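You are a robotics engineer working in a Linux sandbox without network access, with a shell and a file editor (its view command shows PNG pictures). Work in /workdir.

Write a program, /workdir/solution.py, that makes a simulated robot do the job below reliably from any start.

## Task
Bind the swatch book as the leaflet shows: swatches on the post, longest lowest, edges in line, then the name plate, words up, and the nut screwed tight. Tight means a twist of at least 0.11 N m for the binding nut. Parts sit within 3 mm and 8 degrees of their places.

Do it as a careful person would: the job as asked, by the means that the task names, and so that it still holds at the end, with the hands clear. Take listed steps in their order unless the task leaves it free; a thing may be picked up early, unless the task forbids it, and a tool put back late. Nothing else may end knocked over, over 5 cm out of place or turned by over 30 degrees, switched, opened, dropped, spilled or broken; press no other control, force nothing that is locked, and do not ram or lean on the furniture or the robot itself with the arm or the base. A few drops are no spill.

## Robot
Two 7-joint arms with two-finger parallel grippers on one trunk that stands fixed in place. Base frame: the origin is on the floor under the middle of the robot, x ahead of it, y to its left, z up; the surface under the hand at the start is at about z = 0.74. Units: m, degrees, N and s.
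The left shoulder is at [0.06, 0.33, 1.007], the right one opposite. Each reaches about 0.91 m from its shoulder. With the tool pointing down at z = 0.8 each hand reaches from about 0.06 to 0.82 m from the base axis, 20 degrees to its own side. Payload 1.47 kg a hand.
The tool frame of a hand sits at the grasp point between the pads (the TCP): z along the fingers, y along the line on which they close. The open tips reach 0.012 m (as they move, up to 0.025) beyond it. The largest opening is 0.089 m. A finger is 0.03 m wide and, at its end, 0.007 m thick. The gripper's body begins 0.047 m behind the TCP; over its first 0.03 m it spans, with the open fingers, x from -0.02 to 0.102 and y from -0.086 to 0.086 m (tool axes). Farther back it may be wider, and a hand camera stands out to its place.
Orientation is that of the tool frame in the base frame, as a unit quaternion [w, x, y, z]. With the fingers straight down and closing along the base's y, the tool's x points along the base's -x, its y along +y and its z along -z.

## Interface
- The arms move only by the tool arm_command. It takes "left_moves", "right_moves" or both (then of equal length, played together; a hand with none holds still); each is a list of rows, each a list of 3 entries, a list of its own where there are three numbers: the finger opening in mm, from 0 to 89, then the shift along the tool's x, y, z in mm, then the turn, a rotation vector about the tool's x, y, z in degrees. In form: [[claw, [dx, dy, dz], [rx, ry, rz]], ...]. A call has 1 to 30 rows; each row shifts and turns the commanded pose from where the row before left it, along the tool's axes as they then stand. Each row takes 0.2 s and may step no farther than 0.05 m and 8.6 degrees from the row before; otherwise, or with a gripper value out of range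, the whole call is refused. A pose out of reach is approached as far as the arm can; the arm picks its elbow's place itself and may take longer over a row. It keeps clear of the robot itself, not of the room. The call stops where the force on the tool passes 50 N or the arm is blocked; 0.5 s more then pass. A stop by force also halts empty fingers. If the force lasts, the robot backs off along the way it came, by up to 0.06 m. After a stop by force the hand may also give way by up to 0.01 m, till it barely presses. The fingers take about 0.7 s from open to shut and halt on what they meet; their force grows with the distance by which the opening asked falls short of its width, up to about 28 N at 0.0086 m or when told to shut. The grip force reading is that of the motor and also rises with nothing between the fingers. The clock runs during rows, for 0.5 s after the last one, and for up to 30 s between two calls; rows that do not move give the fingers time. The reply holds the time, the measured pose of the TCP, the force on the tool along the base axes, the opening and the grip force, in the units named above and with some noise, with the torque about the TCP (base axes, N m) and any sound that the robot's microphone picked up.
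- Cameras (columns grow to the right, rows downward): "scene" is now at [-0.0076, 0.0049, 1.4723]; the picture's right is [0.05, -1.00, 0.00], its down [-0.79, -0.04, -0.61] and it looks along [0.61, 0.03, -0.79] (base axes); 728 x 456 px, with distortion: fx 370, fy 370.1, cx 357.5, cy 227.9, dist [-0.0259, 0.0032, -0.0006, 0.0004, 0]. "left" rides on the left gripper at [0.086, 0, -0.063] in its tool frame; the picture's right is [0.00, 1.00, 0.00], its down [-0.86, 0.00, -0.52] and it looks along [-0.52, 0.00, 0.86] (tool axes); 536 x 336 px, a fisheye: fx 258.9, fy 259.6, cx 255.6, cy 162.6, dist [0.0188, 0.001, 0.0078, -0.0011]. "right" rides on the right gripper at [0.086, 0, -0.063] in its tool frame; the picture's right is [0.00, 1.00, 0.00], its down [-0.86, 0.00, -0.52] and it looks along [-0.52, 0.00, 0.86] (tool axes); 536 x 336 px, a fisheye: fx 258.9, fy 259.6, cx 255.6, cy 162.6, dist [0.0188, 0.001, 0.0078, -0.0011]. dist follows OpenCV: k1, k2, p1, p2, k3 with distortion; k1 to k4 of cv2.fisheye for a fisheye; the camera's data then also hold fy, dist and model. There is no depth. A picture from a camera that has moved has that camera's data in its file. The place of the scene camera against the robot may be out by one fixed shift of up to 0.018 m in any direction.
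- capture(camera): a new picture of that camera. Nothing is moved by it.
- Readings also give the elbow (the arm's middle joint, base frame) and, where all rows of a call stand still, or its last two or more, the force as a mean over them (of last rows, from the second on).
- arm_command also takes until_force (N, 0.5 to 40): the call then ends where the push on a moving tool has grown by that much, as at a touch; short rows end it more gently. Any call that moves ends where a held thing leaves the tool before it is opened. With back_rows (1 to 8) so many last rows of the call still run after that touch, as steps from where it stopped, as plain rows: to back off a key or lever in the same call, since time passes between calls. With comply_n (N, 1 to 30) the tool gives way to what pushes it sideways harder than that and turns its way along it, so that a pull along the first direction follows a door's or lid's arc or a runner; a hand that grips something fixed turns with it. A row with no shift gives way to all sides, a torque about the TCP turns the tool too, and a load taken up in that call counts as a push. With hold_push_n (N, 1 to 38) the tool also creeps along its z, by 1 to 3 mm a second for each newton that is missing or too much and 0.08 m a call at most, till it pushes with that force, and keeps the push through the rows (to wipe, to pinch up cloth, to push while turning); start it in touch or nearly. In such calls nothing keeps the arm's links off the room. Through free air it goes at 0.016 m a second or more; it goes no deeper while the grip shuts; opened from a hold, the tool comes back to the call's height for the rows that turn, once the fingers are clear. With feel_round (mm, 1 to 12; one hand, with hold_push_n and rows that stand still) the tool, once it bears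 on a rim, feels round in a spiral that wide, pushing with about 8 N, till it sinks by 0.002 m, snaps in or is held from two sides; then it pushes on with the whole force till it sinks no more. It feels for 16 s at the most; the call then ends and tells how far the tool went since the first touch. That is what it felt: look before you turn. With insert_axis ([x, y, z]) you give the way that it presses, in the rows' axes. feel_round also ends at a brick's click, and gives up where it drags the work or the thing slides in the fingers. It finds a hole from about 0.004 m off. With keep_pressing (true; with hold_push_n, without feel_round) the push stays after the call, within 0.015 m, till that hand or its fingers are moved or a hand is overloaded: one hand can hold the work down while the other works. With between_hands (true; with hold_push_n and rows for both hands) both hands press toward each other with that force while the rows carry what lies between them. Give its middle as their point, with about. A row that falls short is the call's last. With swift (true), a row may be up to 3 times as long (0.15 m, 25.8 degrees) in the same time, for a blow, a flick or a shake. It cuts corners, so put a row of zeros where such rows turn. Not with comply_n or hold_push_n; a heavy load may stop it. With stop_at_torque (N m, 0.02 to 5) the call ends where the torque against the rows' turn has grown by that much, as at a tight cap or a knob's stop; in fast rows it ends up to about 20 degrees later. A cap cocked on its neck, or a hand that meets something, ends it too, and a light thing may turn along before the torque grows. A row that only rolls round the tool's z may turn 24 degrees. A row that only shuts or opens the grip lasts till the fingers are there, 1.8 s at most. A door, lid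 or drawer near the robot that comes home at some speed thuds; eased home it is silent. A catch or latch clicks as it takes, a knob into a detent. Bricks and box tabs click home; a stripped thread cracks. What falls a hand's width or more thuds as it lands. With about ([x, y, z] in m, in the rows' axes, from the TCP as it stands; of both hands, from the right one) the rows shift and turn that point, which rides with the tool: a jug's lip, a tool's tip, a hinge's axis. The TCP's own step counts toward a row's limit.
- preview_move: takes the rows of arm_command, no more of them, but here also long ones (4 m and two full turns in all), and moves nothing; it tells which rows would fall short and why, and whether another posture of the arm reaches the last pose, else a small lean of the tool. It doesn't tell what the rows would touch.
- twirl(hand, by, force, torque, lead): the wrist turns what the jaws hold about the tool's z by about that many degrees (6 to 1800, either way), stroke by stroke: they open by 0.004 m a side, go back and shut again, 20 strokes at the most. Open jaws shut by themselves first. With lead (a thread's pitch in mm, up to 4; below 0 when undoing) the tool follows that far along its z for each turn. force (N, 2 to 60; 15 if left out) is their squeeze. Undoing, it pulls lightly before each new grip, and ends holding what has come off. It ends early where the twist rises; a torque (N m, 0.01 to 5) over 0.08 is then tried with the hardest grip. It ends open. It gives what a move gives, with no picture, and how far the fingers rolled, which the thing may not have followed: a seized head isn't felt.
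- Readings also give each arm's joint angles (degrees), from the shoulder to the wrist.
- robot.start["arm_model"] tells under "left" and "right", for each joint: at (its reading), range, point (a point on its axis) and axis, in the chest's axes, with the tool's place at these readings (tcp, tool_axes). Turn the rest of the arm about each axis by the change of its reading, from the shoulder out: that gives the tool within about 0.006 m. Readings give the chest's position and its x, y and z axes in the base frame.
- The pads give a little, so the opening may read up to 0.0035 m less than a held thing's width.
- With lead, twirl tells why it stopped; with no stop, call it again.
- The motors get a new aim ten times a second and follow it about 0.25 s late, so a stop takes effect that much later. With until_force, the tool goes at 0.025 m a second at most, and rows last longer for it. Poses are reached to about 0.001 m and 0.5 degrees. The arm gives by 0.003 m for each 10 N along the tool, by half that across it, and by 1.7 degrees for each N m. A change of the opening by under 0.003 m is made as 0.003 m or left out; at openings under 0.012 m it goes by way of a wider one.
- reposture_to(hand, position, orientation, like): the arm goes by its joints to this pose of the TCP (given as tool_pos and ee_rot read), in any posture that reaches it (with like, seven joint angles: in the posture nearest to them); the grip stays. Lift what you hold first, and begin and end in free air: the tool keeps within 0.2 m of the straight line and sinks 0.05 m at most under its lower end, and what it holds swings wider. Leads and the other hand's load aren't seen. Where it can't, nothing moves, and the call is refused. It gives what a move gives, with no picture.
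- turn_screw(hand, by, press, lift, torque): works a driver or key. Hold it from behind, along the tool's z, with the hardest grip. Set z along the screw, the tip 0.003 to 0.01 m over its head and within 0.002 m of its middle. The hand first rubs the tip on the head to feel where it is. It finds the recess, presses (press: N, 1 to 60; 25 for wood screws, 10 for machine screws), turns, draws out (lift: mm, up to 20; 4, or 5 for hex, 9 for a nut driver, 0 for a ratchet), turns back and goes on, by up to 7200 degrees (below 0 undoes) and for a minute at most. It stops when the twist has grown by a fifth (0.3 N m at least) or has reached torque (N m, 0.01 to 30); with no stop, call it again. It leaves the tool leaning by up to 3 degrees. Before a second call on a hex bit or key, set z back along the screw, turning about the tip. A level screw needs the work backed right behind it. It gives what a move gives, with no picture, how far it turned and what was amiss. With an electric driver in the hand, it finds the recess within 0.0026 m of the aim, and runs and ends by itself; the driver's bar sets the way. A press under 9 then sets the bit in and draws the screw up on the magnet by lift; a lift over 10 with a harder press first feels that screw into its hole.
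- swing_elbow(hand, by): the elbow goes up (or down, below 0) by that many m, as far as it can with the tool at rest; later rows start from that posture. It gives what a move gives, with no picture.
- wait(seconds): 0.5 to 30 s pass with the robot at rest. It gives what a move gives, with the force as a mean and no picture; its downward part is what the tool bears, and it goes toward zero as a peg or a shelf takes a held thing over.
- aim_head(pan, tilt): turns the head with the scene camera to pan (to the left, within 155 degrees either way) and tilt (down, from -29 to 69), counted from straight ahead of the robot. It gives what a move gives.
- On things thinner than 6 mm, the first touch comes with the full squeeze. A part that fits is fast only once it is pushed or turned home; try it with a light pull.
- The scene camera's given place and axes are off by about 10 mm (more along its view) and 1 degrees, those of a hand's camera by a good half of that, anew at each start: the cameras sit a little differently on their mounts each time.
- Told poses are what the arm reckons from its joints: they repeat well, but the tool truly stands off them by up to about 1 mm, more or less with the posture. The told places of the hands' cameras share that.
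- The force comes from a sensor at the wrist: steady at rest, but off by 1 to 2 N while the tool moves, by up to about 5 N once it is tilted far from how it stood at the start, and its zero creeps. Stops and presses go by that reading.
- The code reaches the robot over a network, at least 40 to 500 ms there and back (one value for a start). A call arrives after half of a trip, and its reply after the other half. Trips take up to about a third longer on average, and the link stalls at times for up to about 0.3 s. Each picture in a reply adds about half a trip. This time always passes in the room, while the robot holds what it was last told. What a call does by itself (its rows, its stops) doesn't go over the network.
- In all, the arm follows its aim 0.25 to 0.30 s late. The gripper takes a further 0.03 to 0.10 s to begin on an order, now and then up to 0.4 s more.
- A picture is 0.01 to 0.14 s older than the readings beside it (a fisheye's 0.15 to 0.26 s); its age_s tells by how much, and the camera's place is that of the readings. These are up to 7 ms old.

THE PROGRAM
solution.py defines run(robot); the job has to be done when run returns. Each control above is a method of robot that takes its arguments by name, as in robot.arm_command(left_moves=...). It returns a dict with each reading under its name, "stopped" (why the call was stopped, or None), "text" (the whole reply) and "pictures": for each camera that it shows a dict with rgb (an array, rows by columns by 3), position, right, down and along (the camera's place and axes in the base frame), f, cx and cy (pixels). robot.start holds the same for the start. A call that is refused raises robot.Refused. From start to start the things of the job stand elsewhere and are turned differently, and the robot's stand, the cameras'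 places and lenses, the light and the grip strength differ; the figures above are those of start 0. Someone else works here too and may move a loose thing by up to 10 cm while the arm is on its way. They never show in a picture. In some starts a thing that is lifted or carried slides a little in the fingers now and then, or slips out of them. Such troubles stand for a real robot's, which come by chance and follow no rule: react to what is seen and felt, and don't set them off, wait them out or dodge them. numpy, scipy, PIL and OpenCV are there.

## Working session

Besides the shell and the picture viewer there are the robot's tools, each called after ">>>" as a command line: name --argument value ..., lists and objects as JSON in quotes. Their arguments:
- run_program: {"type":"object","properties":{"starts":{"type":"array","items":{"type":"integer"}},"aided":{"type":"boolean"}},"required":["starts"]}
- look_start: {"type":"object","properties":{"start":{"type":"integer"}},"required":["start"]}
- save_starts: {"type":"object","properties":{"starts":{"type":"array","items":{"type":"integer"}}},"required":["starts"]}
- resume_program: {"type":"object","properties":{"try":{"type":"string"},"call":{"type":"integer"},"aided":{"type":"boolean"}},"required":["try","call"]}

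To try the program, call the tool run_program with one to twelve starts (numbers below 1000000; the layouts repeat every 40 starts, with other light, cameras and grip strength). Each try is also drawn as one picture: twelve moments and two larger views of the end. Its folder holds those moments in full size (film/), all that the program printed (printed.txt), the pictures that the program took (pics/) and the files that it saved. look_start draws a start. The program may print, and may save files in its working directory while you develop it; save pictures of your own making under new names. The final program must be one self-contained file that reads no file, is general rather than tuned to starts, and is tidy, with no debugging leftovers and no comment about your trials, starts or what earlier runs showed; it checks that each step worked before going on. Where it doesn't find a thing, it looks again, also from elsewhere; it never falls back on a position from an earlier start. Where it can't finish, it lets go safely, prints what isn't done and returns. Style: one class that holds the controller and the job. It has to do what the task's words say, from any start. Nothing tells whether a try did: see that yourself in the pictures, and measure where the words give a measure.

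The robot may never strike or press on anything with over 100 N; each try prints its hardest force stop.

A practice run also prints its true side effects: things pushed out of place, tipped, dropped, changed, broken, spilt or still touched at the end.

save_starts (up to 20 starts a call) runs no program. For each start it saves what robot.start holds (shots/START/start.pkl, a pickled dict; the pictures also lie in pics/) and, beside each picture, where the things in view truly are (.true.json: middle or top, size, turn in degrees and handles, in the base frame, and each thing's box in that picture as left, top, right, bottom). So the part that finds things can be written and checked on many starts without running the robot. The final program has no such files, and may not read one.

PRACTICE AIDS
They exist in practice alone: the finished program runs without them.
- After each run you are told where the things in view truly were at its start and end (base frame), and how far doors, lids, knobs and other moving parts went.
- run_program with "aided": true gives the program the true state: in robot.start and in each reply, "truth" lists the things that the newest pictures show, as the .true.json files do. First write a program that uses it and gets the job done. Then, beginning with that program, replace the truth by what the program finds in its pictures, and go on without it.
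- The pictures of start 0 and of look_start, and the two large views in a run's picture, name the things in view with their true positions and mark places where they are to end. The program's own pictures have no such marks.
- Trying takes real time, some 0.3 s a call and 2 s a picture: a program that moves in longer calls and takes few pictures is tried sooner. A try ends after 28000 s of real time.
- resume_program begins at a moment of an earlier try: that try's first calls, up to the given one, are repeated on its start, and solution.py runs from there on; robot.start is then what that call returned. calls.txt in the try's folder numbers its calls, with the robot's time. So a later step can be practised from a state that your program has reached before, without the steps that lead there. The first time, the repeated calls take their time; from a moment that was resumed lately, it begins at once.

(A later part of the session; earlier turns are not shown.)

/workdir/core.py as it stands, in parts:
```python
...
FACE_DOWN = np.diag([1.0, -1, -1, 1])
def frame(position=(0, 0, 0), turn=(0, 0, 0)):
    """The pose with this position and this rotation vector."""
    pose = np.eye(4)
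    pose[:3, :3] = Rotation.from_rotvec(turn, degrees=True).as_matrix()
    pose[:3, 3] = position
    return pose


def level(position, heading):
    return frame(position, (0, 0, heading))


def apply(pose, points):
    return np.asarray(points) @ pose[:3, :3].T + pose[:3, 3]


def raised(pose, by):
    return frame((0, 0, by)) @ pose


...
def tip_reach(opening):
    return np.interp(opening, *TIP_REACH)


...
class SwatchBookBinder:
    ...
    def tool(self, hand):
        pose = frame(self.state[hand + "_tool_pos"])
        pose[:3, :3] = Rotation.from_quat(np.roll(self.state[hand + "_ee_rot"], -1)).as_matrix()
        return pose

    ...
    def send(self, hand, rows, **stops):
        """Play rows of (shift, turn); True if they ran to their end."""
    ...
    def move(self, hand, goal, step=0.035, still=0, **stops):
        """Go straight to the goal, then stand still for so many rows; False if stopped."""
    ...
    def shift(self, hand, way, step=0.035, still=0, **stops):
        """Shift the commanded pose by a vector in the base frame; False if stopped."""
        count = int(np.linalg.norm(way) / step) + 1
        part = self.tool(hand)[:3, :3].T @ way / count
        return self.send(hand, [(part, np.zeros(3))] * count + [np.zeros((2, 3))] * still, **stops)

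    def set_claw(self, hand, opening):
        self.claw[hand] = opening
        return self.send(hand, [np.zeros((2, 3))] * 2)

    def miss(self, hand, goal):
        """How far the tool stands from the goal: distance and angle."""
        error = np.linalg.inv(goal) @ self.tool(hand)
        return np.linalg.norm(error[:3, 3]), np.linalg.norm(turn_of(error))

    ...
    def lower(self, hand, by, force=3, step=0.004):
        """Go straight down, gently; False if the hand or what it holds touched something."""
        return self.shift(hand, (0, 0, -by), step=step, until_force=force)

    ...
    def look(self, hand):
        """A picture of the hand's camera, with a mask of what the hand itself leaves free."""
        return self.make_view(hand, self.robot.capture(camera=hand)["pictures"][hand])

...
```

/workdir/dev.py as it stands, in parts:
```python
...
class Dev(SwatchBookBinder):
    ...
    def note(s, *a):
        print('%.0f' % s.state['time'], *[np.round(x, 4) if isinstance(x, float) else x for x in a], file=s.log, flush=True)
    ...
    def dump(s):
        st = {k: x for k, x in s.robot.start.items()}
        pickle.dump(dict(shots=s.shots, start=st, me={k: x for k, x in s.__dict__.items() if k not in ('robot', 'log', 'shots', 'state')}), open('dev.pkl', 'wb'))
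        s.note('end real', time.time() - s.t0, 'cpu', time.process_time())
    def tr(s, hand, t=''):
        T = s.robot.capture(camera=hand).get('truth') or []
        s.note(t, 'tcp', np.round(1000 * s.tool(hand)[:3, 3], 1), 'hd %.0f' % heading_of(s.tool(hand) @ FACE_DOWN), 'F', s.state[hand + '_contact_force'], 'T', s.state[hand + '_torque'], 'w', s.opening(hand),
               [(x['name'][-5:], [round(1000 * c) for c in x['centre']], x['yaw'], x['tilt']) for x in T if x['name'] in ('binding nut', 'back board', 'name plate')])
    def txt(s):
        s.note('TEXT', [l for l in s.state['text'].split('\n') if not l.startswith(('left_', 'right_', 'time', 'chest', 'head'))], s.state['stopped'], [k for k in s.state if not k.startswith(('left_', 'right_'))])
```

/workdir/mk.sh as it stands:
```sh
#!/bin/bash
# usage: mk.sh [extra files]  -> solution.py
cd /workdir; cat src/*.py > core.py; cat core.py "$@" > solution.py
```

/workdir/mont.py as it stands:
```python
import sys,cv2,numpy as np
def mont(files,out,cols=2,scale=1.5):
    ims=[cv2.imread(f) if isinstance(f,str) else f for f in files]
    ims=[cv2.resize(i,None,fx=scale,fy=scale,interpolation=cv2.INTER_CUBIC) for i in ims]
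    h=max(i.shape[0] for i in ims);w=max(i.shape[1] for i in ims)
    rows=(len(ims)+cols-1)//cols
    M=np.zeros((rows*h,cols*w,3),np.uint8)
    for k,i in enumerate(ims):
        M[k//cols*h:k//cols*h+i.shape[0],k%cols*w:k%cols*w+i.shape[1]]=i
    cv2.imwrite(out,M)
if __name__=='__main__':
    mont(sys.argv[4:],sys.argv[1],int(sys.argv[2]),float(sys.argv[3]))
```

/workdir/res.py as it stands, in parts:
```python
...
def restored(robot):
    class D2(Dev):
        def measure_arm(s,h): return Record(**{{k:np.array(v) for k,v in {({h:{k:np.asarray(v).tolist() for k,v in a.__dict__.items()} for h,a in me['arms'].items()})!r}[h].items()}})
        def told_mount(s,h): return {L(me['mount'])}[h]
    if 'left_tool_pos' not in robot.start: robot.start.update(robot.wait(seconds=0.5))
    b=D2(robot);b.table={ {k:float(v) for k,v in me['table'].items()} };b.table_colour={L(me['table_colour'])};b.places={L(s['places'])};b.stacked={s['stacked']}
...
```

View /workdir/v/a.png

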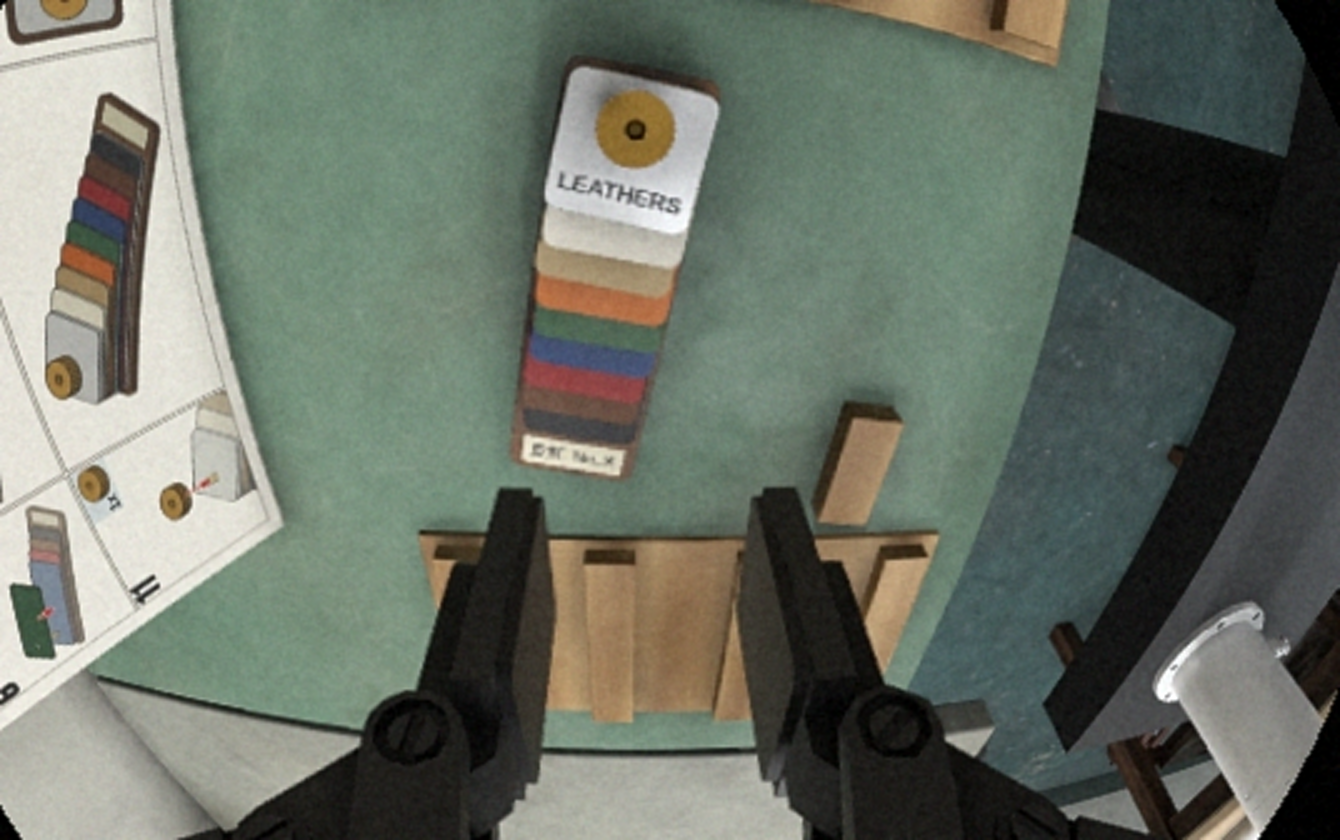

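View /workdir/runs/018_start0/film.png

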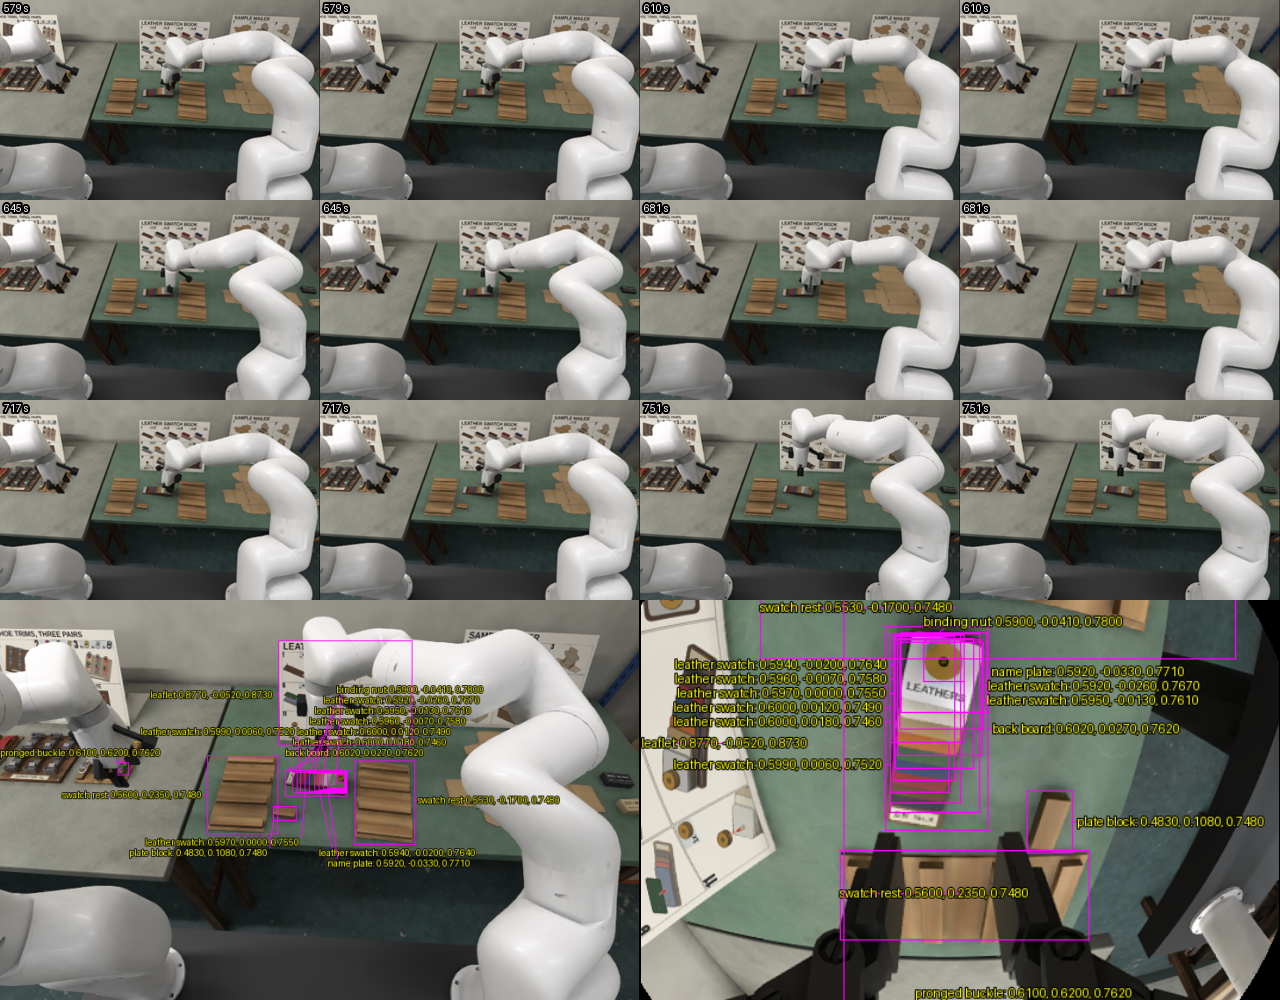

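```bash
cd /workdir && tail -22 runs/017_start0/calls.txt | tr '\n' ';'; export OMP_NUM_THREADS=1 OPENBLAS_NUM_THREADS=1 && cat > r3.py <<'E'
def run(robot):
    b = restored(robot); hand='right'
    Z=np.zeros(3)
    try:
        b.claw[hand]=0
        b.set_claw(hand,0.034)
        b.send(hand,[((0,0,-0.005),Z),(Z,(0,0,-20)),(Z,(0,0,-20)),(Z,(0,0,-20)),(Z,Z)])
        b.set_claw(hand,0)
        b.send(hand,[((0,0,0.002),Z)]*3+[(Z,Z)]*2); b.tr(hand,'pushed')
        total=0
        for k in range(30):
            if b.state[hand+'_joint angles'][6]>160:
                b.send(hand,[((0,0,-0.006),Z)]); b.set_claw(hand,0.034); b.send(hand,[(Z,(0,0,-20))]*14+[(Z,Z)]); b.set_claw(hand,0); b.send(hand,[((0,0,0.002),Z)]*3+[(Z,Z)]*2); b.tr(hand,'pushed')
            step=30 if total<200 else 10
            ok=b.send(hand,[(Z,(0,0,step/2))]*2+[(Z,Z)]*2); total+=step
            b.tr(hand,'%d'%total)
            if abs(b.state[hand+'_torque'][2])>0.09: break
    finally:
        b.dump()
E
python3 res.py 013_start0 6 r3.py
```

```text
322 646.7 s arm_command;323 648.3 s arm_command;324 651.9 s arm_command;325 653.5 s arm_command;326 655.0 s arm_command;327 660.0 s arm_command;328 660.4 s capture;329 661.8 s arm_command;330 663.3 s arm_command;331 666.9 s arm_command;332 668.5 s arm_command;333 670.0 s arm_command;334 674.1 s arm_command;335 674.6 s capture;336 675.9 s arm_command;337 677.5 s arm_command;338 681.0 s arm_command;339 682.6 s arm_command;340 684.1 s arm_command;341 686.1 s arm_command;342 686.5 s capture;343 688.1 s wait;call 289 hand right _run_code/<module>/run stacked 9
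```

>>> resume_program --try "017_start0" --call 343 --aided true

```text
start 0: the program ran to its end; ended at 751 s after 47 calls; force stops 0; side effects: sw nut is still touched; picture: runs/019_start0/film.png
truly, at the start (base frame, m): back board middle [0.586, 0.029, 0.762], turned 91.0 degrees; leather swatch middle [0.592, -0.173, 0.758], turned -94.0 degrees; leather swatch middle [0.521, 0.235, 0.758], turned -90.0 degrees; leather swatch middle [0.436, -0.161, 0.758], turned -94.0 degrees; leather swatch middle [0.677, 0.235, 0.758], turned -90.0 degrees; leather swatch middle [0.443, 0.234, 0.758], turned -90.0 degrees; leather swatch middle [0.67, -0.179, 0.758], turned -94.0 degrees; leather swatch middle [0.599, 0.235, 0.758], turned -90.0 degrees; leather swatch middle [0.514, -0.167, 0.758], turned -94.0 degrees; name plate middle [0.483, 0.108, 0.758], turned -96.0 degrees; binding nut middle [0.457, -0.002, 0.746], turned 173.0 degrees; swatch rest middle [0.56, 0.235, 0.748], turned -90.0 degrees; plate block middle [0.483, 0.108, 0.748], turned -96.0 degrees; swatch rest middle [0.553, -0.17, 0.748], turned -94.0 degrees; brown mailer left inner wall middle [0.59, -0.391, 0.741], turned to 0.0 degrees (shut 90.0, open 0.0); brown mailer left wall top middle [0.59, -0.425, 0.741], turned to 0.0 degrees (shut 90.0, open 0.0)
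truly, at the end (base frame, m): back board middle [0.593, 0.03, 0.762], turned 88.0 degrees; leather swatch middle [0.592, 0.021, 0.746], turned 89.0 degrees; leather swatch middle [0.593, 0.015, 0.749], turned 88.0 degrees; leather swatch middle [0.593, 0.009, 0.752], turned 88.0 degrees; leather swatch middle [0.592, 0.002, 0.755], turned 89.0 degrees; leather swatch middle [0.592, -0.005, 0.758], turned 89.0 degrees; leather swatch middle [0.592, -0.011, 0.761], turned 89.0 degrees; leather swatch middle [0.592, -0.018, 0.764], turned 87.0 degrees; leather swatch middle [0.592, -0.024, 0.767], turned 89.0 degrees; name plate middle [0.591, -0.031, 0.771], turned 88.0 degrees; binding nut middle [0.591, -0.04, 0.779], turned 150.0 degrees; swatch rest middle [0.553, -0.17, 0.748], turned -94.0 degrees; plate block middle [0.483, 0.108, 0.748], turned -96.0 degrees; leaflet middle [0.877, -0.052, 0.873], turned -90.0 degrees; swatch rest middle [0.56, 0.235, 0.748], turned -90.0 degrees; pronged buckle middle [0.61, 0.62, 0.762], turned -2.0 degrees
truly, parts that move: brown mailer left inner wall turns from 90 (shut) to 0 (open) degrees: 0 at the start, 0 to 0 on the way, 0 at the end; brown mailer left wall top turns from 90 (shut) to 0 (open) degrees: 0 at the start, 0 to 0 on the way, 0 at the end
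```

```bash
cd /workdir && cut -c1-260 runs/019_start0/dev.txt; tail -1 runs/019_start0/calls.txt
```

```text
695 pushed tcp [590.6 -40.8 803.4] hd 168 F [-3.2, -3.1, 9.8] T [0.0, 0.18, 0.02] w 0.0247 [('board', [590, 29, 762], 90.0, 0), ('plate', [590, -32, 771], 90.0, 0), ('g nut', [590, -41, 780], 108.0, 0)]
698 30 tcp [591.1 -40.6 803.3] hd 138 F [-2.2, -2.5, 9.2] T [-0.03, 0.16, 0.02] w 0.0247 [('board', [590, 29, 762], 91.0, 0), ('plate', [591, -32, 771], 90.0, 0), ('g nut', [591, -41, 780], 79.0, 0)]
700 60 tcp [591.4 -40.4 803.1] hd 108 F [-1.2, -1.4, 9.2] T [0.03, 0.23, 0.02] w 0.0247 [('board', [591, 30, 762], 91.0, 0), ('plate', [591, -32, 771], 90.0, 0), ('g nut', [591, -40, 780], 49.0, 0)]
702 90 tcp [591.4 -40.2 803. ] hd 78 F [-0.4, -0.8, 8.1] T [0.09, 0.06, 0.01] w 0.0247 [('board', [591, 30, 762], 91.0, 0), ('plate', [591, -31, 771], 90.0, 0), ('g nut', [592, -40, 780], 19.0, 0)]
705 120 tcp [591.5 -40.2 802.8] hd 48 F [-1.8, -1.1, 8.2] T [0.0, 0.06, 0.02] w 0.0247 [('board', [591, 30, 762], 91.0, 0), ('plate', [591, -31, 771], 91.0, 0), ('g nut', [592, -40, 780], -11.0, 0)]
707 150 tcp [591.5 -40.  802.5] hd 18 F [0.0, -0.7, 6.4] T [0.19, 0.06, 0.01] w 0.0247 [('board', [591, 30, 762], 91.0, 0), ('plate', [592, -31, 771], 91.0, 0), ('g nut', [592, -40, 780], -41.0, 0)]
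710 180 tcp [591.6 -39.8 802.3] hd -12 F [0.3, -0.2, 6.0] T [0.16, 0.07, 0.01] w 0.0247 [('board', [591, 30, 762], 91.0, 0), ('plate', [592, -31, 771], 91.0, 0), ('g nut', [592, -40, 779], -71.0, 0)]
712 210 tcp [591.6 -39.7 802.2] hd -42 F [0.8, -0.2, 5.6] T [0.04, 0.07, 0.0] w 0.0247 [('board', [591, 30, 762], 91.0, 0), ('plate', [592, -31, 771], 91.0, 0), ('g nut', [592, -40, 779], -101.0, 0)]
714 220 tcp [591.6 -39.7 802.1] hd -52 F [0.7, -0.8, 6.1] T [0.11, 0.07, 0.01] w 0.0247 [('board', [591, 30, 762], 91.0, 0), ('plate', [592, -31, 771], 91.0, 0), ('g nut', [592, -40, 779], -111.0, 0)]
717 230 tcp [591.6 -39.7 802.1] hd -62 F [0.8, -0.4, 5.7] T [0.07, 0.08, 0.01] w 0.0247 [('board', [591, 30, 762], 91.0, 0), ('plate', [591, -32, 771], 90.0, 0), ('g nut', [592, -40, 779], -121.0, 0)]
719 240 tcp [591.6 -39.7 802. ] hd -72 F [0.2, -0.2, 6.0] T [0.04, 0.01, 0.01] w 0.0247 [('board', [591, 30, 762], 91.0, 0), ('plate', [591, -32, 771], 90.0, 0), ('g nut', [592, -40, 779], -131.0, 0)]
722 250 tcp [591.7 -39.7 802. ] hd -82 F [0.4, -0.4, 5.4] T [0.14, 0.02, 0.02] w 0.0247 [('board', [591, 30, 762], 91.0, 0), ('plate', [591, -32, 771], 90.0, 0), ('g nut', [592, -40, 779], -141.0, 0)]
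724 260 tcp [591.7 -39.6 801.9] hd -92 F [0.3, -0.3, 5.9] T [0.13, 0.02, 0.01] w 0.0247 [('board', [591, 29, 762], 91.0, 0), ('plate', [591, -32, 771], 90.0, 0), ('g nut', [592, -41, 779], -151.0, 0)]
726 270 tcp [591.8 -39.8 801.8] hd -102 F [-0.1, -0.2, 5.8] T [0.09, -0.06, 0.02] w 0.0247 [('board', [591, 29, 762], 91.0, 0), ('plate', [592, -32, 771], 90.0, 0), ('g nut', [592, -41, 779], -161.0, 0)]
729 280 tcp [591.9 -39.8 801.8] hd -112 F [0.0, -0.5, 5.9] T [0.08, 0.0, 0.02] w 0.0247 [('board', [591, 29, 762], 91.0, 0), ('plate', [592, -32, 771], 90.0, 0), ('g nut', [592, -41, 779], -171.0, 0)]
731 290 tcp [592.  -40.  801.7] hd -122 F [0.1, -0.1, 5.8] T [0.03, -0.02, 0.03] w 0.0247 [('board', [591, 29, 762], 91.0, 0), ('plate', [592, -32, 771], 90.0, 0), ('g nut', [592, -41, 779], 179.0, 0)]
734 300 tcp [591.9 -40.1 801.7] hd -132 F [0.0, -0.3, 6.2] T [0.09, 0.09, 0.05] w 0.0247 [('board', [591, 29, 762], 91.0, 0), ('plate', [592, -32, 771], 90.0, 0), ('g nut', [592, -41, 779], 170.0, 0)]
736 310 tcp [592.  -40.  801.6] hd -142 F [0.6, -0.2, 4.7] T [0.05, -0.02, 0.06] w 0.0247 [('board', [592, 29, 762], 90.0, 0), ('plate', [592, -32, 771], 90.0, 0), ('g nut', [592, -41, 779], 160.0, 0)]
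748 pushed tcp [590.4 -40.9 803. ] hd 138 F [-3.3, -3.3, 10.1] T [0.0, 0.2, 0.04] w 0.0247 [('board', [590, 29, 762], 90.0, 0), ('plate', [590, -32, 771], 90.0, 0), ('g nut', [590, -41, 779], 160.0, 0)]
750 320 tcp [591.5 -39.8 802.9] hd 128 F [-1.0, -1.7, 7.9] T [0.04, 0.14, 0.1] w 0.0247 [('board', [593, 30, 762], 88.0, 0), ('plate', [591, -31, 771], 88.0, 0), ('g nut', [591, -40, 779], 150.0, 0)]
750 end real 231.4688 cpu 0.6049
390 751.0 s capture
```

```bash
cd /workdir && export OMP_NUM_THREADS=1 OPENBLAS_NUM_THREADS=1 && cat > r3.py <<'E'
def run(robot):
    b = restored(robot); hand='right'
    Z=np.zeros(3)
    try:
        b.claw[hand]=0
        b.send(hand,[((0,0,0.002),Z)]*5+[(Z,Z)]*2); b.tr(hand,'pushed')
        total=0
        for k in range(16):
            step=10
            ok=b.send(hand,[(Z,(0,0,step/2))]*2+[(Z,Z)]*2); total+=step
            b.tr(hand,'%d'%total)
            if 'crack' in b.state['text']: b.txt(); break
    finally:
        b.dump()
E
python3 res.py 013_start0 6 r3.py
```

```text
call 289 hand right _run_code/<module>/run stacked 9
```

>>> resume_program --try "019_start0" --call 390 --aided true

```text
start 0: the program ran to its end; ended at 793 s after 34 calls; force stops 0; side effects: sw plate is still touched; sw nut is still touched; picture: runs/020_start0/film.png
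truly, at the start (base frame, m): back board middle [0.586, 0.029, 0.762], turned 91.0 degrees; leather swatch middle [0.592, -0.173, 0.758], turned -94.0 degrees; leather swatch middle [0.521, 0.235, 0.758], turned -90.0 degrees; leather swatch middle [0.436, -0.161, 0.758], turned -94.0 degrees; leather swatch middle [0.677, 0.235, 0.758], turned -90.0 degrees; leather swatch middle [0.443, 0.234, 0.758], turned -90.0 degrees; leather swatch middle [0.67, -0.179, 0.758], turned -94.0 degrees; leather swatch middle [0.599, 0.235, 0.758], turned -90.0 degrees; leather swatch middle [0.514, -0.167, 0.758], turned -94.0 degrees; name plate middle [0.483, 0.108, 0.758], turned -96.0 degrees; binding nut middle [0.457, -0.002, 0.746], turned 173.0 degrees; swatch rest middle [0.56, 0.235, 0.748], turned -90.0 degrees; plate block middle [0.483, 0.108, 0.748], turned -96.0 degrees; swatch rest middle [0.553, -0.17, 0.748], turned -94.0 degrees; brown mailer left inner wall middle [0.59, -0.391, 0.741], turned to 0.0 degrees (shut 90.0, open 0.0); brown mailer left wall top middle [0.59, -0.425, 0.741], turned to 0.0 degrees (shut 90.0, open 0.0)
truly, at the end (base frame, m): back board middle [0.648, -0.093, 0.762], turned -45.0 degrees; leather swatch middle [0.642, -0.086, 0.746], turned -45.0 degrees; leather swatch middle [0.637, -0.082, 0.749], turned -46.0 degrees; leather swatch middle [0.632, -0.077, 0.752], turned -46.0 degrees; leather swatch middle [0.628, -0.072, 0.755], turned -45.0 degrees; leather swatch middle [0.624, -0.067, 0.758], turned -45.0 degrees; leather swatch middle [0.619, -0.063, 0.761], turned -45.0 degrees; leather swatch middle [0.614, -0.059, 0.764], turned -47.0 degrees; leather swatch middle [0.61, -0.054, 0.767], turned -45.0 degrees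; name plate middle [0.605, -0.049, 0.771], turned -46.0 degrees; binding nut middle [0.599, -0.043, 0.779], turned 16.0 degrees; swatch rest middle [0.527, -0.202, 0.748], turned -108.0 degrees; plate block middle [0.483, 0.108, 0.748], turned -96.0 degrees; leaflet middle [0.877, -0.052, 0.873], turned -90.0 degrees; swatch rest middle [0.56, 0.235, 0.748], turned -90.0 degrees; pronged buckle middle [0.61, 0.62, 0.762], turned -2.0 degrees
truly, parts that move: brown mailer left inner wall turns from 90 (shut) to 0 (open) degrees: 0 at the start, 0 to 0 on the way, 0 at the end; brown mailer left wall top turns from 90 (shut) to 0 (open) degrees: 0 at the start, 0 to 0 on the way, 0 at the end
```

```bash
cd /workdir && cut -c1-260 runs/020_start0/dev.txt; tail -1 runs/020_start0/calls.txt
```

```text
754 pushed tcp [592.2 -39.  798.4] hd 128 F [-4.1, -4.0, 17.2] T [0.0, 0.17, 0.1] w 0.0247 [('board', [594, 31, 762], 88.0, 0), ('plate', [592, -30, 771], 88.0, 0), ('g nut', [592, -39, 779], 150.0, 0)]
756 10 tcp [593.2 -40.  797.9] hd 118 F [0.3, -2.1, 14.5] T [-0.08, 0.3, 0.17] w 0.0247 [('board', [596, 31, 762], 88.0, 0), ('plate', [593, -30, 771], 87.0, 0), ('g nut', [592, -39, 779], 149.0, 0)]
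758 20 tcp [593.7 -40.2 798. ] hd 108 F [-0.1, -3.9, 15.3] T [-0.03, 0.37, 0.14] w 0.0245 [('board', [598, 32, 762], 86.0, 0), ('plate', [593, -29, 771], 85.0, 0), ('g nut', [593, -38, 779], 147.0, 0)]
761 30 tcp [594.1 -40.5 798.2] hd 98 F [-0.1, -4.1, 15.3] T [0.0, 0.26, 0.22] w 0.0245 [('board', [602, 33, 762], 83.0, 0), ('plate', [595, -28, 771], 83.0, 0), ('g nut', [594, -36, 779], 145.0, 0)]
763 40 tcp [594.9 -40.7 798.1] hd 89 F [1.2, -3.7, 14.0] T [0.15, 0.25, 0.24] w 0.0245 [('board', [614, 31, 762], 74.0, 0), ('plate', [597, -28, 771], 74.0, 0), ('g nut', [595, -37, 779], 136.0, 0)]
766 50 tcp [594.4 -40.4 798. ] hd 78 F [1.5, -3.5, 14.0] T [-0.01, 0.25, 0.17] w 0.0245 [('board', [626, 26, 762], 64.0, 0), ('plate', [599, -29, 771], 64.0, 0), ('g nut', [595, -37, 779], 126.0, 0)]
768 60 tcp [594.6 -40.3 798. ] hd 68 F [1.4, -2.8, 14.3] T [-0.03, 0.19, 0.13] w 0.0245 [('board', [637, 20, 762], 54.0, 0), ('plate', [601, -29, 771], 54.0, 0), ('g nut', [596, -37, 779], 116.0, 0)]
770 70 tcp [594.6 -40.2 798. ] hd 58 F [1.3, -2.6, 14.1] T [-0.03, 0.2, 0.12] w 0.0245 [('board', [647, 12, 762], 44.0, 0), ('plate', [603, -31, 771], 44.0, 0), ('g nut', [597, -37, 779], 106.0, 0)]
773 80 tcp [594.5 -40.5 798. ] hd 48 F [-0.6, -3.0, 15.1] T [-0.1, 0.2, 0.16] w 0.0245 [('board', [655, 2, 762], 34.0, 0), ('plate', [605, -33, 771], 34.0, 0), ('g nut', [598, -38, 779], 96.0, 0)]
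775 90 tcp [594.7 -40.1 798.1] hd 38 F [1.2, -1.5, 13.5] T [-0.06, 0.14, 0.11] w 0.0245 [('board', [662, -9, 762], 24.0, 0), ('plate', [606, -34, 771], 24.0, 0), ('g nut', [598, -38, 779], 86.0, 0)]
778 100 tcp [594.5 -40.2 798.1] hd 28 F [0.3, -3.2, 14.3] T [-0.07, 0.21, 0.13] w 0.0245 [('board', [667, -21, 762], 14.0, 0), ('plate', [607, -36, 771], 14.0, 0), ('g nut', [599, -38, 779], 76.0, 0)]
780 110 tcp [594.5 -40.4 798.1] hd 18 F [0.4, -3.5, 14.2] T [-0.08, 0.19, 0.14] w 0.0245 [('board', [669, -35, 762], 4.0, 0), ('plate', [608, -38, 771], 4.0, 0), ('g nut', [599, -39, 779], 66.0, 0)]
782 120 tcp [594.6 -40.6 798. ] hd 8 F [1.9, -2.8, 14.1] T [-0.09, 0.26, 0.09] w 0.0245 [('board', [669, -48, 762], -6.0, 0), ('plate', [608, -41, 771], -6.0, 0), ('g nut', [599, -40, 779], 56.0, 0)]
785 130 tcp [594.2 -39.9 798. ] hd -1 F [0.3, -2.9, 14.4] T [-0.08, 0.2, 0.14] w 0.0245 [('board', [666, -59, 762], -16.0, 0), ('plate', [607, -43, 771], -16.0, 0), ('g nut', [599, -40, 779], 46.0, 0)]
787 140 tcp [594.4 -40.4 798. ] hd -11 F [1.9, -1.9, 13.8] T [-0.09, 0.24, 0.23] w 0.0245 [('board', [662, -72, 762], -26.0, 0), ('plate', [607, -45, 771], -26.0, 0), ('g nut', [599, -42, 779], 36.0, 0)]
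790 150 tcp [594.  -40.  798.1] hd -21 F [1.2, -2.3, 14.1] T [-0.08, 0.29, 0.26] w 0.0245 [('board', [655, -83, 762], -36.0, 0), ('plate', [606, -47, 771], -36.0, 0), ('g nut', [598, -42, 779], 26.0, 0)]
792 160 tcp [594.4 -40.1 798.1] hd -31 F [0.1, -2.6, 14.3] T [-0.11, 0.19, 0.32] w 0.0245 [('board', [648, -93, 762], -45.0, 0), ('plate', [605, -49, 771], -46.0, 0), ('g nut', [598, -43, 779], 16.0, 0)]
792 end real 352.7532 cpu 0.8116
424 792.5 s capture
```

```bash
cd /workdir && export OMP_NUM_THREADS=1 OPENBLAS_NUM_THREADS=1 && cat > r3.py <<'E'
def run(robot):
    b = restored(robot); hand='right'; o='left'
    Z=np.zeros(3)
    try:
        b.claw[hand]=0
        b.set_claw(hand,0.034)
        b.send(hand,[((0,0,-0.004),Z),(Z,(0,0,20)),(Z,(0,0,20)),(Z,(0,0,20)),(Z,Z)])
        book=level((0.590,-0.042,0.745),-90)
        spot=apply(book,(-0.151,0,0))
        pose=level(spot,110+180)@frame(turn=(0,-35,0))@FACE_DOWN@frame((0.015,0,-tip_reach(0)))
        b.set_claw(o,0)
        b.move(o,raised(pose,0.08)); b.note(b.miss(o,raised(pose,0.08)),b.state[o+'_joint angles'])
        b.move(o,raised(pose,0.008),still=2)
        b.lower(o,0.02,step=0.002); b.note('touch',1000*(b.tool(o)-pose)[:3,3]); b.tr(o,'left')
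        try:
            b.send(o,[(Z,Z)]*3,hold_push_n=10,keep_pressing=True,insert_axis=(b.tool(o)[:3,:3].T@(0,0,-1)).tolist()); b.txt()
        except robot.Refused as e:
            b.note('REFUSED',e); b.shift(o,(0,0,-0.005),step=0.002,still=2)
        b.tr(o,'left pressing'); b.look(o); robot.capture(camera='scene')
        b.set_claw(hand,0); b.tr(hand,'shut')
        ok=b.send(hand,[((0,0,0.0001),(0,0,20))]*9+[(Z,Z)]*2,stop_at_torque=0.1); b.tr(hand,'fast'); b.note('L',b.state[o+'_contact_force'])
        b.set_claw(hand,0.034); b.send(hand,[(Z,(0,0,-20))]*9+[(Z,Z)]); b.set_claw(hand,0); b.tr(hand,'shut')
        ok=b.send(hand,[((0,0,0.0001),(0,0,20))]*9+[(Z,Z)]*2,stop_at_torque=0.08); b.tr(hand,'fast'); b.note('L',b.state[o+'_contact_force'])
        b.set_claw(hand,0.034); b.send(hand,[(Z,(0,0,-20))]*4+[(Z,Z)]); b.set_claw(hand,0); b.tr(hand,'shut')
        total=0
        for k in range(12):
            step=10
            ok=b.send(hand,[(Z,(0,0,step/2))]*2+[(Z,Z)]*2); total+=step
            b.tr(hand,'%d'%total)
            if 'crack' in b.state['text']: b.txt(); break
        b.note('L',b.state[o+'_contact_force'])
    finally:
        b.dump()
E
python3 res.py 013_start0 6 r3.py
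```

```text
call 289 hand right _run_code/<module>/run stacked 9
```

>>> resume_program --try "017_start0" --call 343 --aided true

```text
start 0: the program ran to its end; ended at 756 s after 49 calls; force stops 0; side effects: sw back is still touched; sw nut is still touched; picture: runs/021_start0/film.png
truly, at the start (base frame, m): back board middle [0.586, 0.029, 0.762], turned 91.0 degrees; leather swatch middle [0.592, -0.173, 0.758], turned -94.0 degrees; leather swatch middle [0.521, 0.235, 0.758], turned -90.0 degrees; leather swatch middle [0.436, -0.161, 0.758], turned -94.0 degrees; leather swatch middle [0.677, 0.235, 0.758], turned -90.0 degrees; leather swatch middle [0.443, 0.234, 0.758], turned -90.0 degrees; leather swatch middle [0.67, -0.179, 0.758], turned -94.0 degrees; leather swatch middle [0.599, 0.235, 0.758], turned -90.0 degrees; leather swatch middle [0.514, -0.167, 0.758], turned -94.0 degrees; name plate middle [0.483, 0.108, 0.758], turned -96.0 degrees; binding nut middle [0.457, -0.002, 0.746], turned 173.0 degrees; swatch rest middle [0.56, 0.235, 0.748], turned -90.0 degrees; plate block middle [0.483, 0.108, 0.748], turned -96.0 degrees; swatch rest middle [0.553, -0.17, 0.748], turned -94.0 degrees; brown mailer left inner wall middle [0.59, -0.391, 0.741], turned to 0.0 degrees (shut 90.0, open 0.0); brown mailer left wall top middle [0.59, -0.425, 0.741], turned to 0.0 degrees (shut 90.0, open 0.0)
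truly, at the end (base frame, m): back board middle [0.59, 0.028, 0.762], turned 90.0 degrees; leather swatch middle [0.59, 0.019, 0.746], turned 90.0 degrees; leather swatch middle [0.59, 0.012, 0.749], turned 90.0 degrees; leather swatch middle [0.59, 0.006, 0.752], turned 89.0 degrees; leather swatch middle [0.59, -0.001, 0.755], turned 90.0 degrees; leather swatch middle [0.589, -0.007, 0.758], turned 90.0 degrees; leather swatch middle [0.59, -0.014, 0.761], turned 90.0 degrees; leather swatch middle [0.59, -0.02, 0.764], turned 89.0 degrees; leather swatch middle [0.59, -0.026, 0.767], turned 90.0 degrees; name plate middle [0.59, -0.033, 0.771], turned 89.0 degrees; binding nut middle [0.59, -0.042, 0.779], turned 131.0 degrees; plate block middle [0.483, 0.108, 0.748], turned -96.0 degrees; swatch rest middle [0.56, 0.235, 0.748], turned -90.0 degrees; swatch rest middle [0.553, -0.17, 0.748], turned -94.0 degrees; leaflet middle [0.877, -0.052, 0.873], turned -90.0 degrees; brown mailer left inner wall middle [0.59, -0.391, 0.741], turned to 0.0 degrees (shut 90.0, open 0.0)
truly, parts that move: brown mailer left inner wall turns from 90 (shut) to 0 (open) degrees: 0 at the start, 0 to 0 on the way, 0 at the end; brown mailer left wall top turns from 90 (shut) to 0 (open) degrees: 0 at the start, 0 to 0 on the way, 0 at the end
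```

```bash
cd /workdir && cut -c1-260 runs/021_start0/dev.txt; tail -1 runs/021_start0/calls.txt; ls runs/021_start0/film runs/021_start0/pics | tail -40 | tr '\n' ' '
```

```text
697 (np.float64(0.0009277319309233139), np.float64(0.45014037892316383)) [4.8, 19.7, 12.6, 119.2, 51.7, 30.3, -96.8]
701 stop left stopped in row 7 (left hand): the force on the tool changed by as much F [0.9, 0.5, 1.0] p [0.5891, 0.1112, 0.7731]
701 touch [-0.32  0.6  -0.49]
701 left tcp [589.1 111.2 773.1] hd -70 F [0.9, 0.5, 1.0] T [0.02, 0.13, -0.08] w 0.0 [('board', [589, 28, 762], 90.0, 0), ('plate', [589, -33, 771], 90.0, 0), ('g nut', [590, -42, 780], 108.0, 0)]
703 TEXT ["left joints allow a turn about the tool's z of: [150.0, -290.0]"] None ['stopped', 'text', 'time', "left joints allow a turn about the tool's z of", 'chest position', 'chest axes', 'head pan, tilt', 'truth', 'pictures']
703 left pressing tcp [589.2 110.9 773. ] hd -70 F [-4.2, 2.2, 11.8] T [0.04, 0.25, -0.08] w 0.0 [('board', [589, 28, 762], 90.0, 0), ('plate', [589, -33, 771], 90.0, 0), ('g nut', [590, -42, 780], 108.0, 0)]
703 look 0 left _run_code/<module>/run j [   2   31   17  118   62   22 -111]
707 shut tcp [589.7 -41.3 802.9] hd 48 F [0.5, -0.8, -0.1] T [0.12, 0.07, 0.0] w 0.0247 [('board', [589, 28, 762], 90.0, 0), ('plate', [589, -33, 771], 90.0, 0), ('g nut', [590, -42, 780], 108.0, 0)]
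711 fast tcp [589.6 -41.5 802.1] hd -131 F [1.0, -0.5, -0.1] T [0.11, 0.05, -0.01] w 0.0247 [('board', [590, 28, 762], 90.0, 0), ('plate', [589, -33, 771], 90.0, 0), ('g nut', [590, -42, 779], -71.0, 0)]
711 L [-2.6, 1.6, 9.6]
718 shut tcp [590.  -41.1 802. ] hd 49 F [0.4, -0.2, 0.0] T [0.07, 0.02, 0.01] w 0.0247 [('board', [590, 28, 762], 90.0, 0), ('plate', [589, -33, 771], 90.0, 0), ('g nut', [590, -42, 779], -71.0, 0)]
721 stop right stopped in row 9 (right hand): the torque grew by the amount asked; th F [0.6, 0.7, 0.4] p [0.5896, -0.041, 0.8017]
721 fast tcp [589.6 -41.  801.7] hd -84 F [0.6, 0.7, 0.4] T [0.08, 0.14, -0.05] w 0.0247 [('board', [590, 28, 762], 90.0, 0), ('plate', [589, -33, 771], 90.0, 0), ('g nut', [590, -42, 779], 163.0, 0)]
721 L [-1.9, 1.1, 9.2]
727 shut tcp [589.8 -41.9 802.2] hd -4 F [0.5, -0.3, 0.7] T [0.25, -0.02, 0.01] w 0.0245 [('board', [589, 28, 762], 90.0, 0), ('plate', [589, -34, 771], 90.0, 0), ('g nut', [589, -42, 779], 163.0, 0)]
729 10 tcp [589.6 -42.  802.1] hd -14 F [0.5, -0.6, 1.8] T [-0.04, 0.1, 0.11] w 0.0245 [('board', [589, 28, 762], 90.0, 0), ('plate', [589, -34, 771], 90.0, 0), ('g nut', [589, -42, 779], 153.0, 0)]
732 20 tcp [589.6 -42.1 802.1] hd -24 F [-1.5, -1.7, 0.4] T [0.06, 0.14, 0.19] w 0.0245 [('board', [589, 28, 762], 90.0, 0), ('plate', [589, -34, 771], 90.0, 0), ('g nut', [589, -42, 779], 144.0, 0)]
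734 30 tcp [589.6 -42.3 802.1] hd -34 F [-0.2, -1.0, 0.1] T [-0.01, 0.17, 0.17] w 0.0245 [('board', [589, 28, 762], 90.0, 0), ('plate', [589, -34, 771], 89.0, 0), ('g nut', [589, -42, 779], 135.0, 0)]
736 40 tcp [589.8 -43.  801.9] hd -44 F [-0.2, -2.7, 0.1] T [0.02, 0.01, 0.18] w 0.0247 [('board', [589, 28, 762], 90.0, 0), ('plate', [589, -33, 771], 89.0, 0), ('g nut', [589, -42, 779], 134.0, 0)]
739 50 tcp [589.3 -42.7 801.8] hd -54 F [-0.1, -3.3, -0.1] T [0.03, 0.07, 0.1] w 0.0247 [('board', [589, 28, 762], 90.0, 0), ('plate', [589, -33, 771], 89.0, 0), ('g nut', [589, -42, 779], 133.0, 0)]
741 60 tcp [589.4 -41.8 801.9] hd -64 F [-1.7, -2.6, 0.0] T [0.07, 0.03, 0.23] w 0.0245 [('board', [590, 28, 762], 90.0, 0), ('plate', [589, -33, 771], 89.0, 0), ('g nut', [589, -42, 779], 133.0, 0)]
744 70 tcp [589.8 -42.3 801.9] hd -74 F [-1.7, -0.8, 0.2] T [0.07, 0.2, 0.13] w 0.0247 [('board', [590, 28, 762], 90.0, 0), ('plate', [589, -33, 771], 89.0, 0), ('g nut', [590, -42, 779], 132.0, 0)]
746 80 tcp [589.9 -42.3 801.8] hd -84 F [-0.3, -2.0, -0.1] T [0.11, -0.12, 0.03] w 0.0247 [('board', [590, 28, 762], 90.0, 0), ('plate', [589, -33, 771], 89.0, 0), ('g nut', [590, -42, 779], 132.0, 0)]
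748 90 tcp [589.3 -40.8 801.8] hd -94 F [-1.4, 1.3, 0.0] T [0.11, -0.02, 0.16] w 0.024 [('board', [590, 28, 762], 90.0, 0), ('plate', [589, -33, 771], 89.0, 0), ('g nut', [589, -42, 779], 132.0, 0)]
750 100 tcp [589.1 -42.6 801.8] hd -104 F [-2.1, -2.6, 0.7] T [0.14, 0.1, 0.19] w 0.0247 [('board', [590, 28, 762], 90.0, 0), ('plate', [589, -33, 771], 89.0, 0), ('g nut', [590, -42, 779], 131.0, 0)]
753 110 tcp [589.9 -41.1 801.9] hd -114 F [0.6, 1.9, -0.1] T [0.07, -0.06, 0.11] w 0.0247 [('board', [590, 28, 762], 90.0, 0), ('plate', [589, -33, 771], 89.0, 0), ('g nut', [590, -42, 779], 131.0, 0)]
755 120 tcp [589.6 -42.2 801.6] hd -124 F [-2.6, 0.0, 0.3] T [0.15, 0.05, 0.13] w 0.024 [('board', [590, 28, 762], 90.0, 0), ('plate', [590, -33, 771], 89.0, 0), ('g nut', [590, -42, 779], 131.0, 0)]
755 L [-0.1, -0.1, 9.4]
755 end real 392.1804 cpu 0.7583
392 755.8 s capture
408_left.json 408_left.png 409_left.json 409_left.png 410_scene.json 410_scene.png 412_right.json 412_right.png 414_right.json 414_right.png 418_right.json 418_right.png 420_right.json 420_right.png 424_right.json 424_right.png 426_right.json 426_right.png 428_right.json 428_right.png 430_right.json 430_right.png 432_right.json 432_right.png 434_right.json 434_right.png 436_right.json 436_right.png 439_right.json 439_right.png 441_right.json 441_right.png 443_right.json 443_right.png 445_right.json 445_right.png 447_right.json 447_right.png 449_right.json 449_right.png 
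```

```bash
cd /workdir && R=runs/021_start0; python3 mont.py v/a.png 2 1.2 $R/pics/409_left.png $R/pics/410_scene.png $R/pics/414_right.png $R/pics/449_right.png; ls $R/film
```

```text
00_686s.png
01_686s.png
02_705s.png
03_705s.png
04_705s.png
05_705s.png
06_743s.png
07_743s.png
08_743s.png
09_743s.png
10_756s.png
11_756s.png
```

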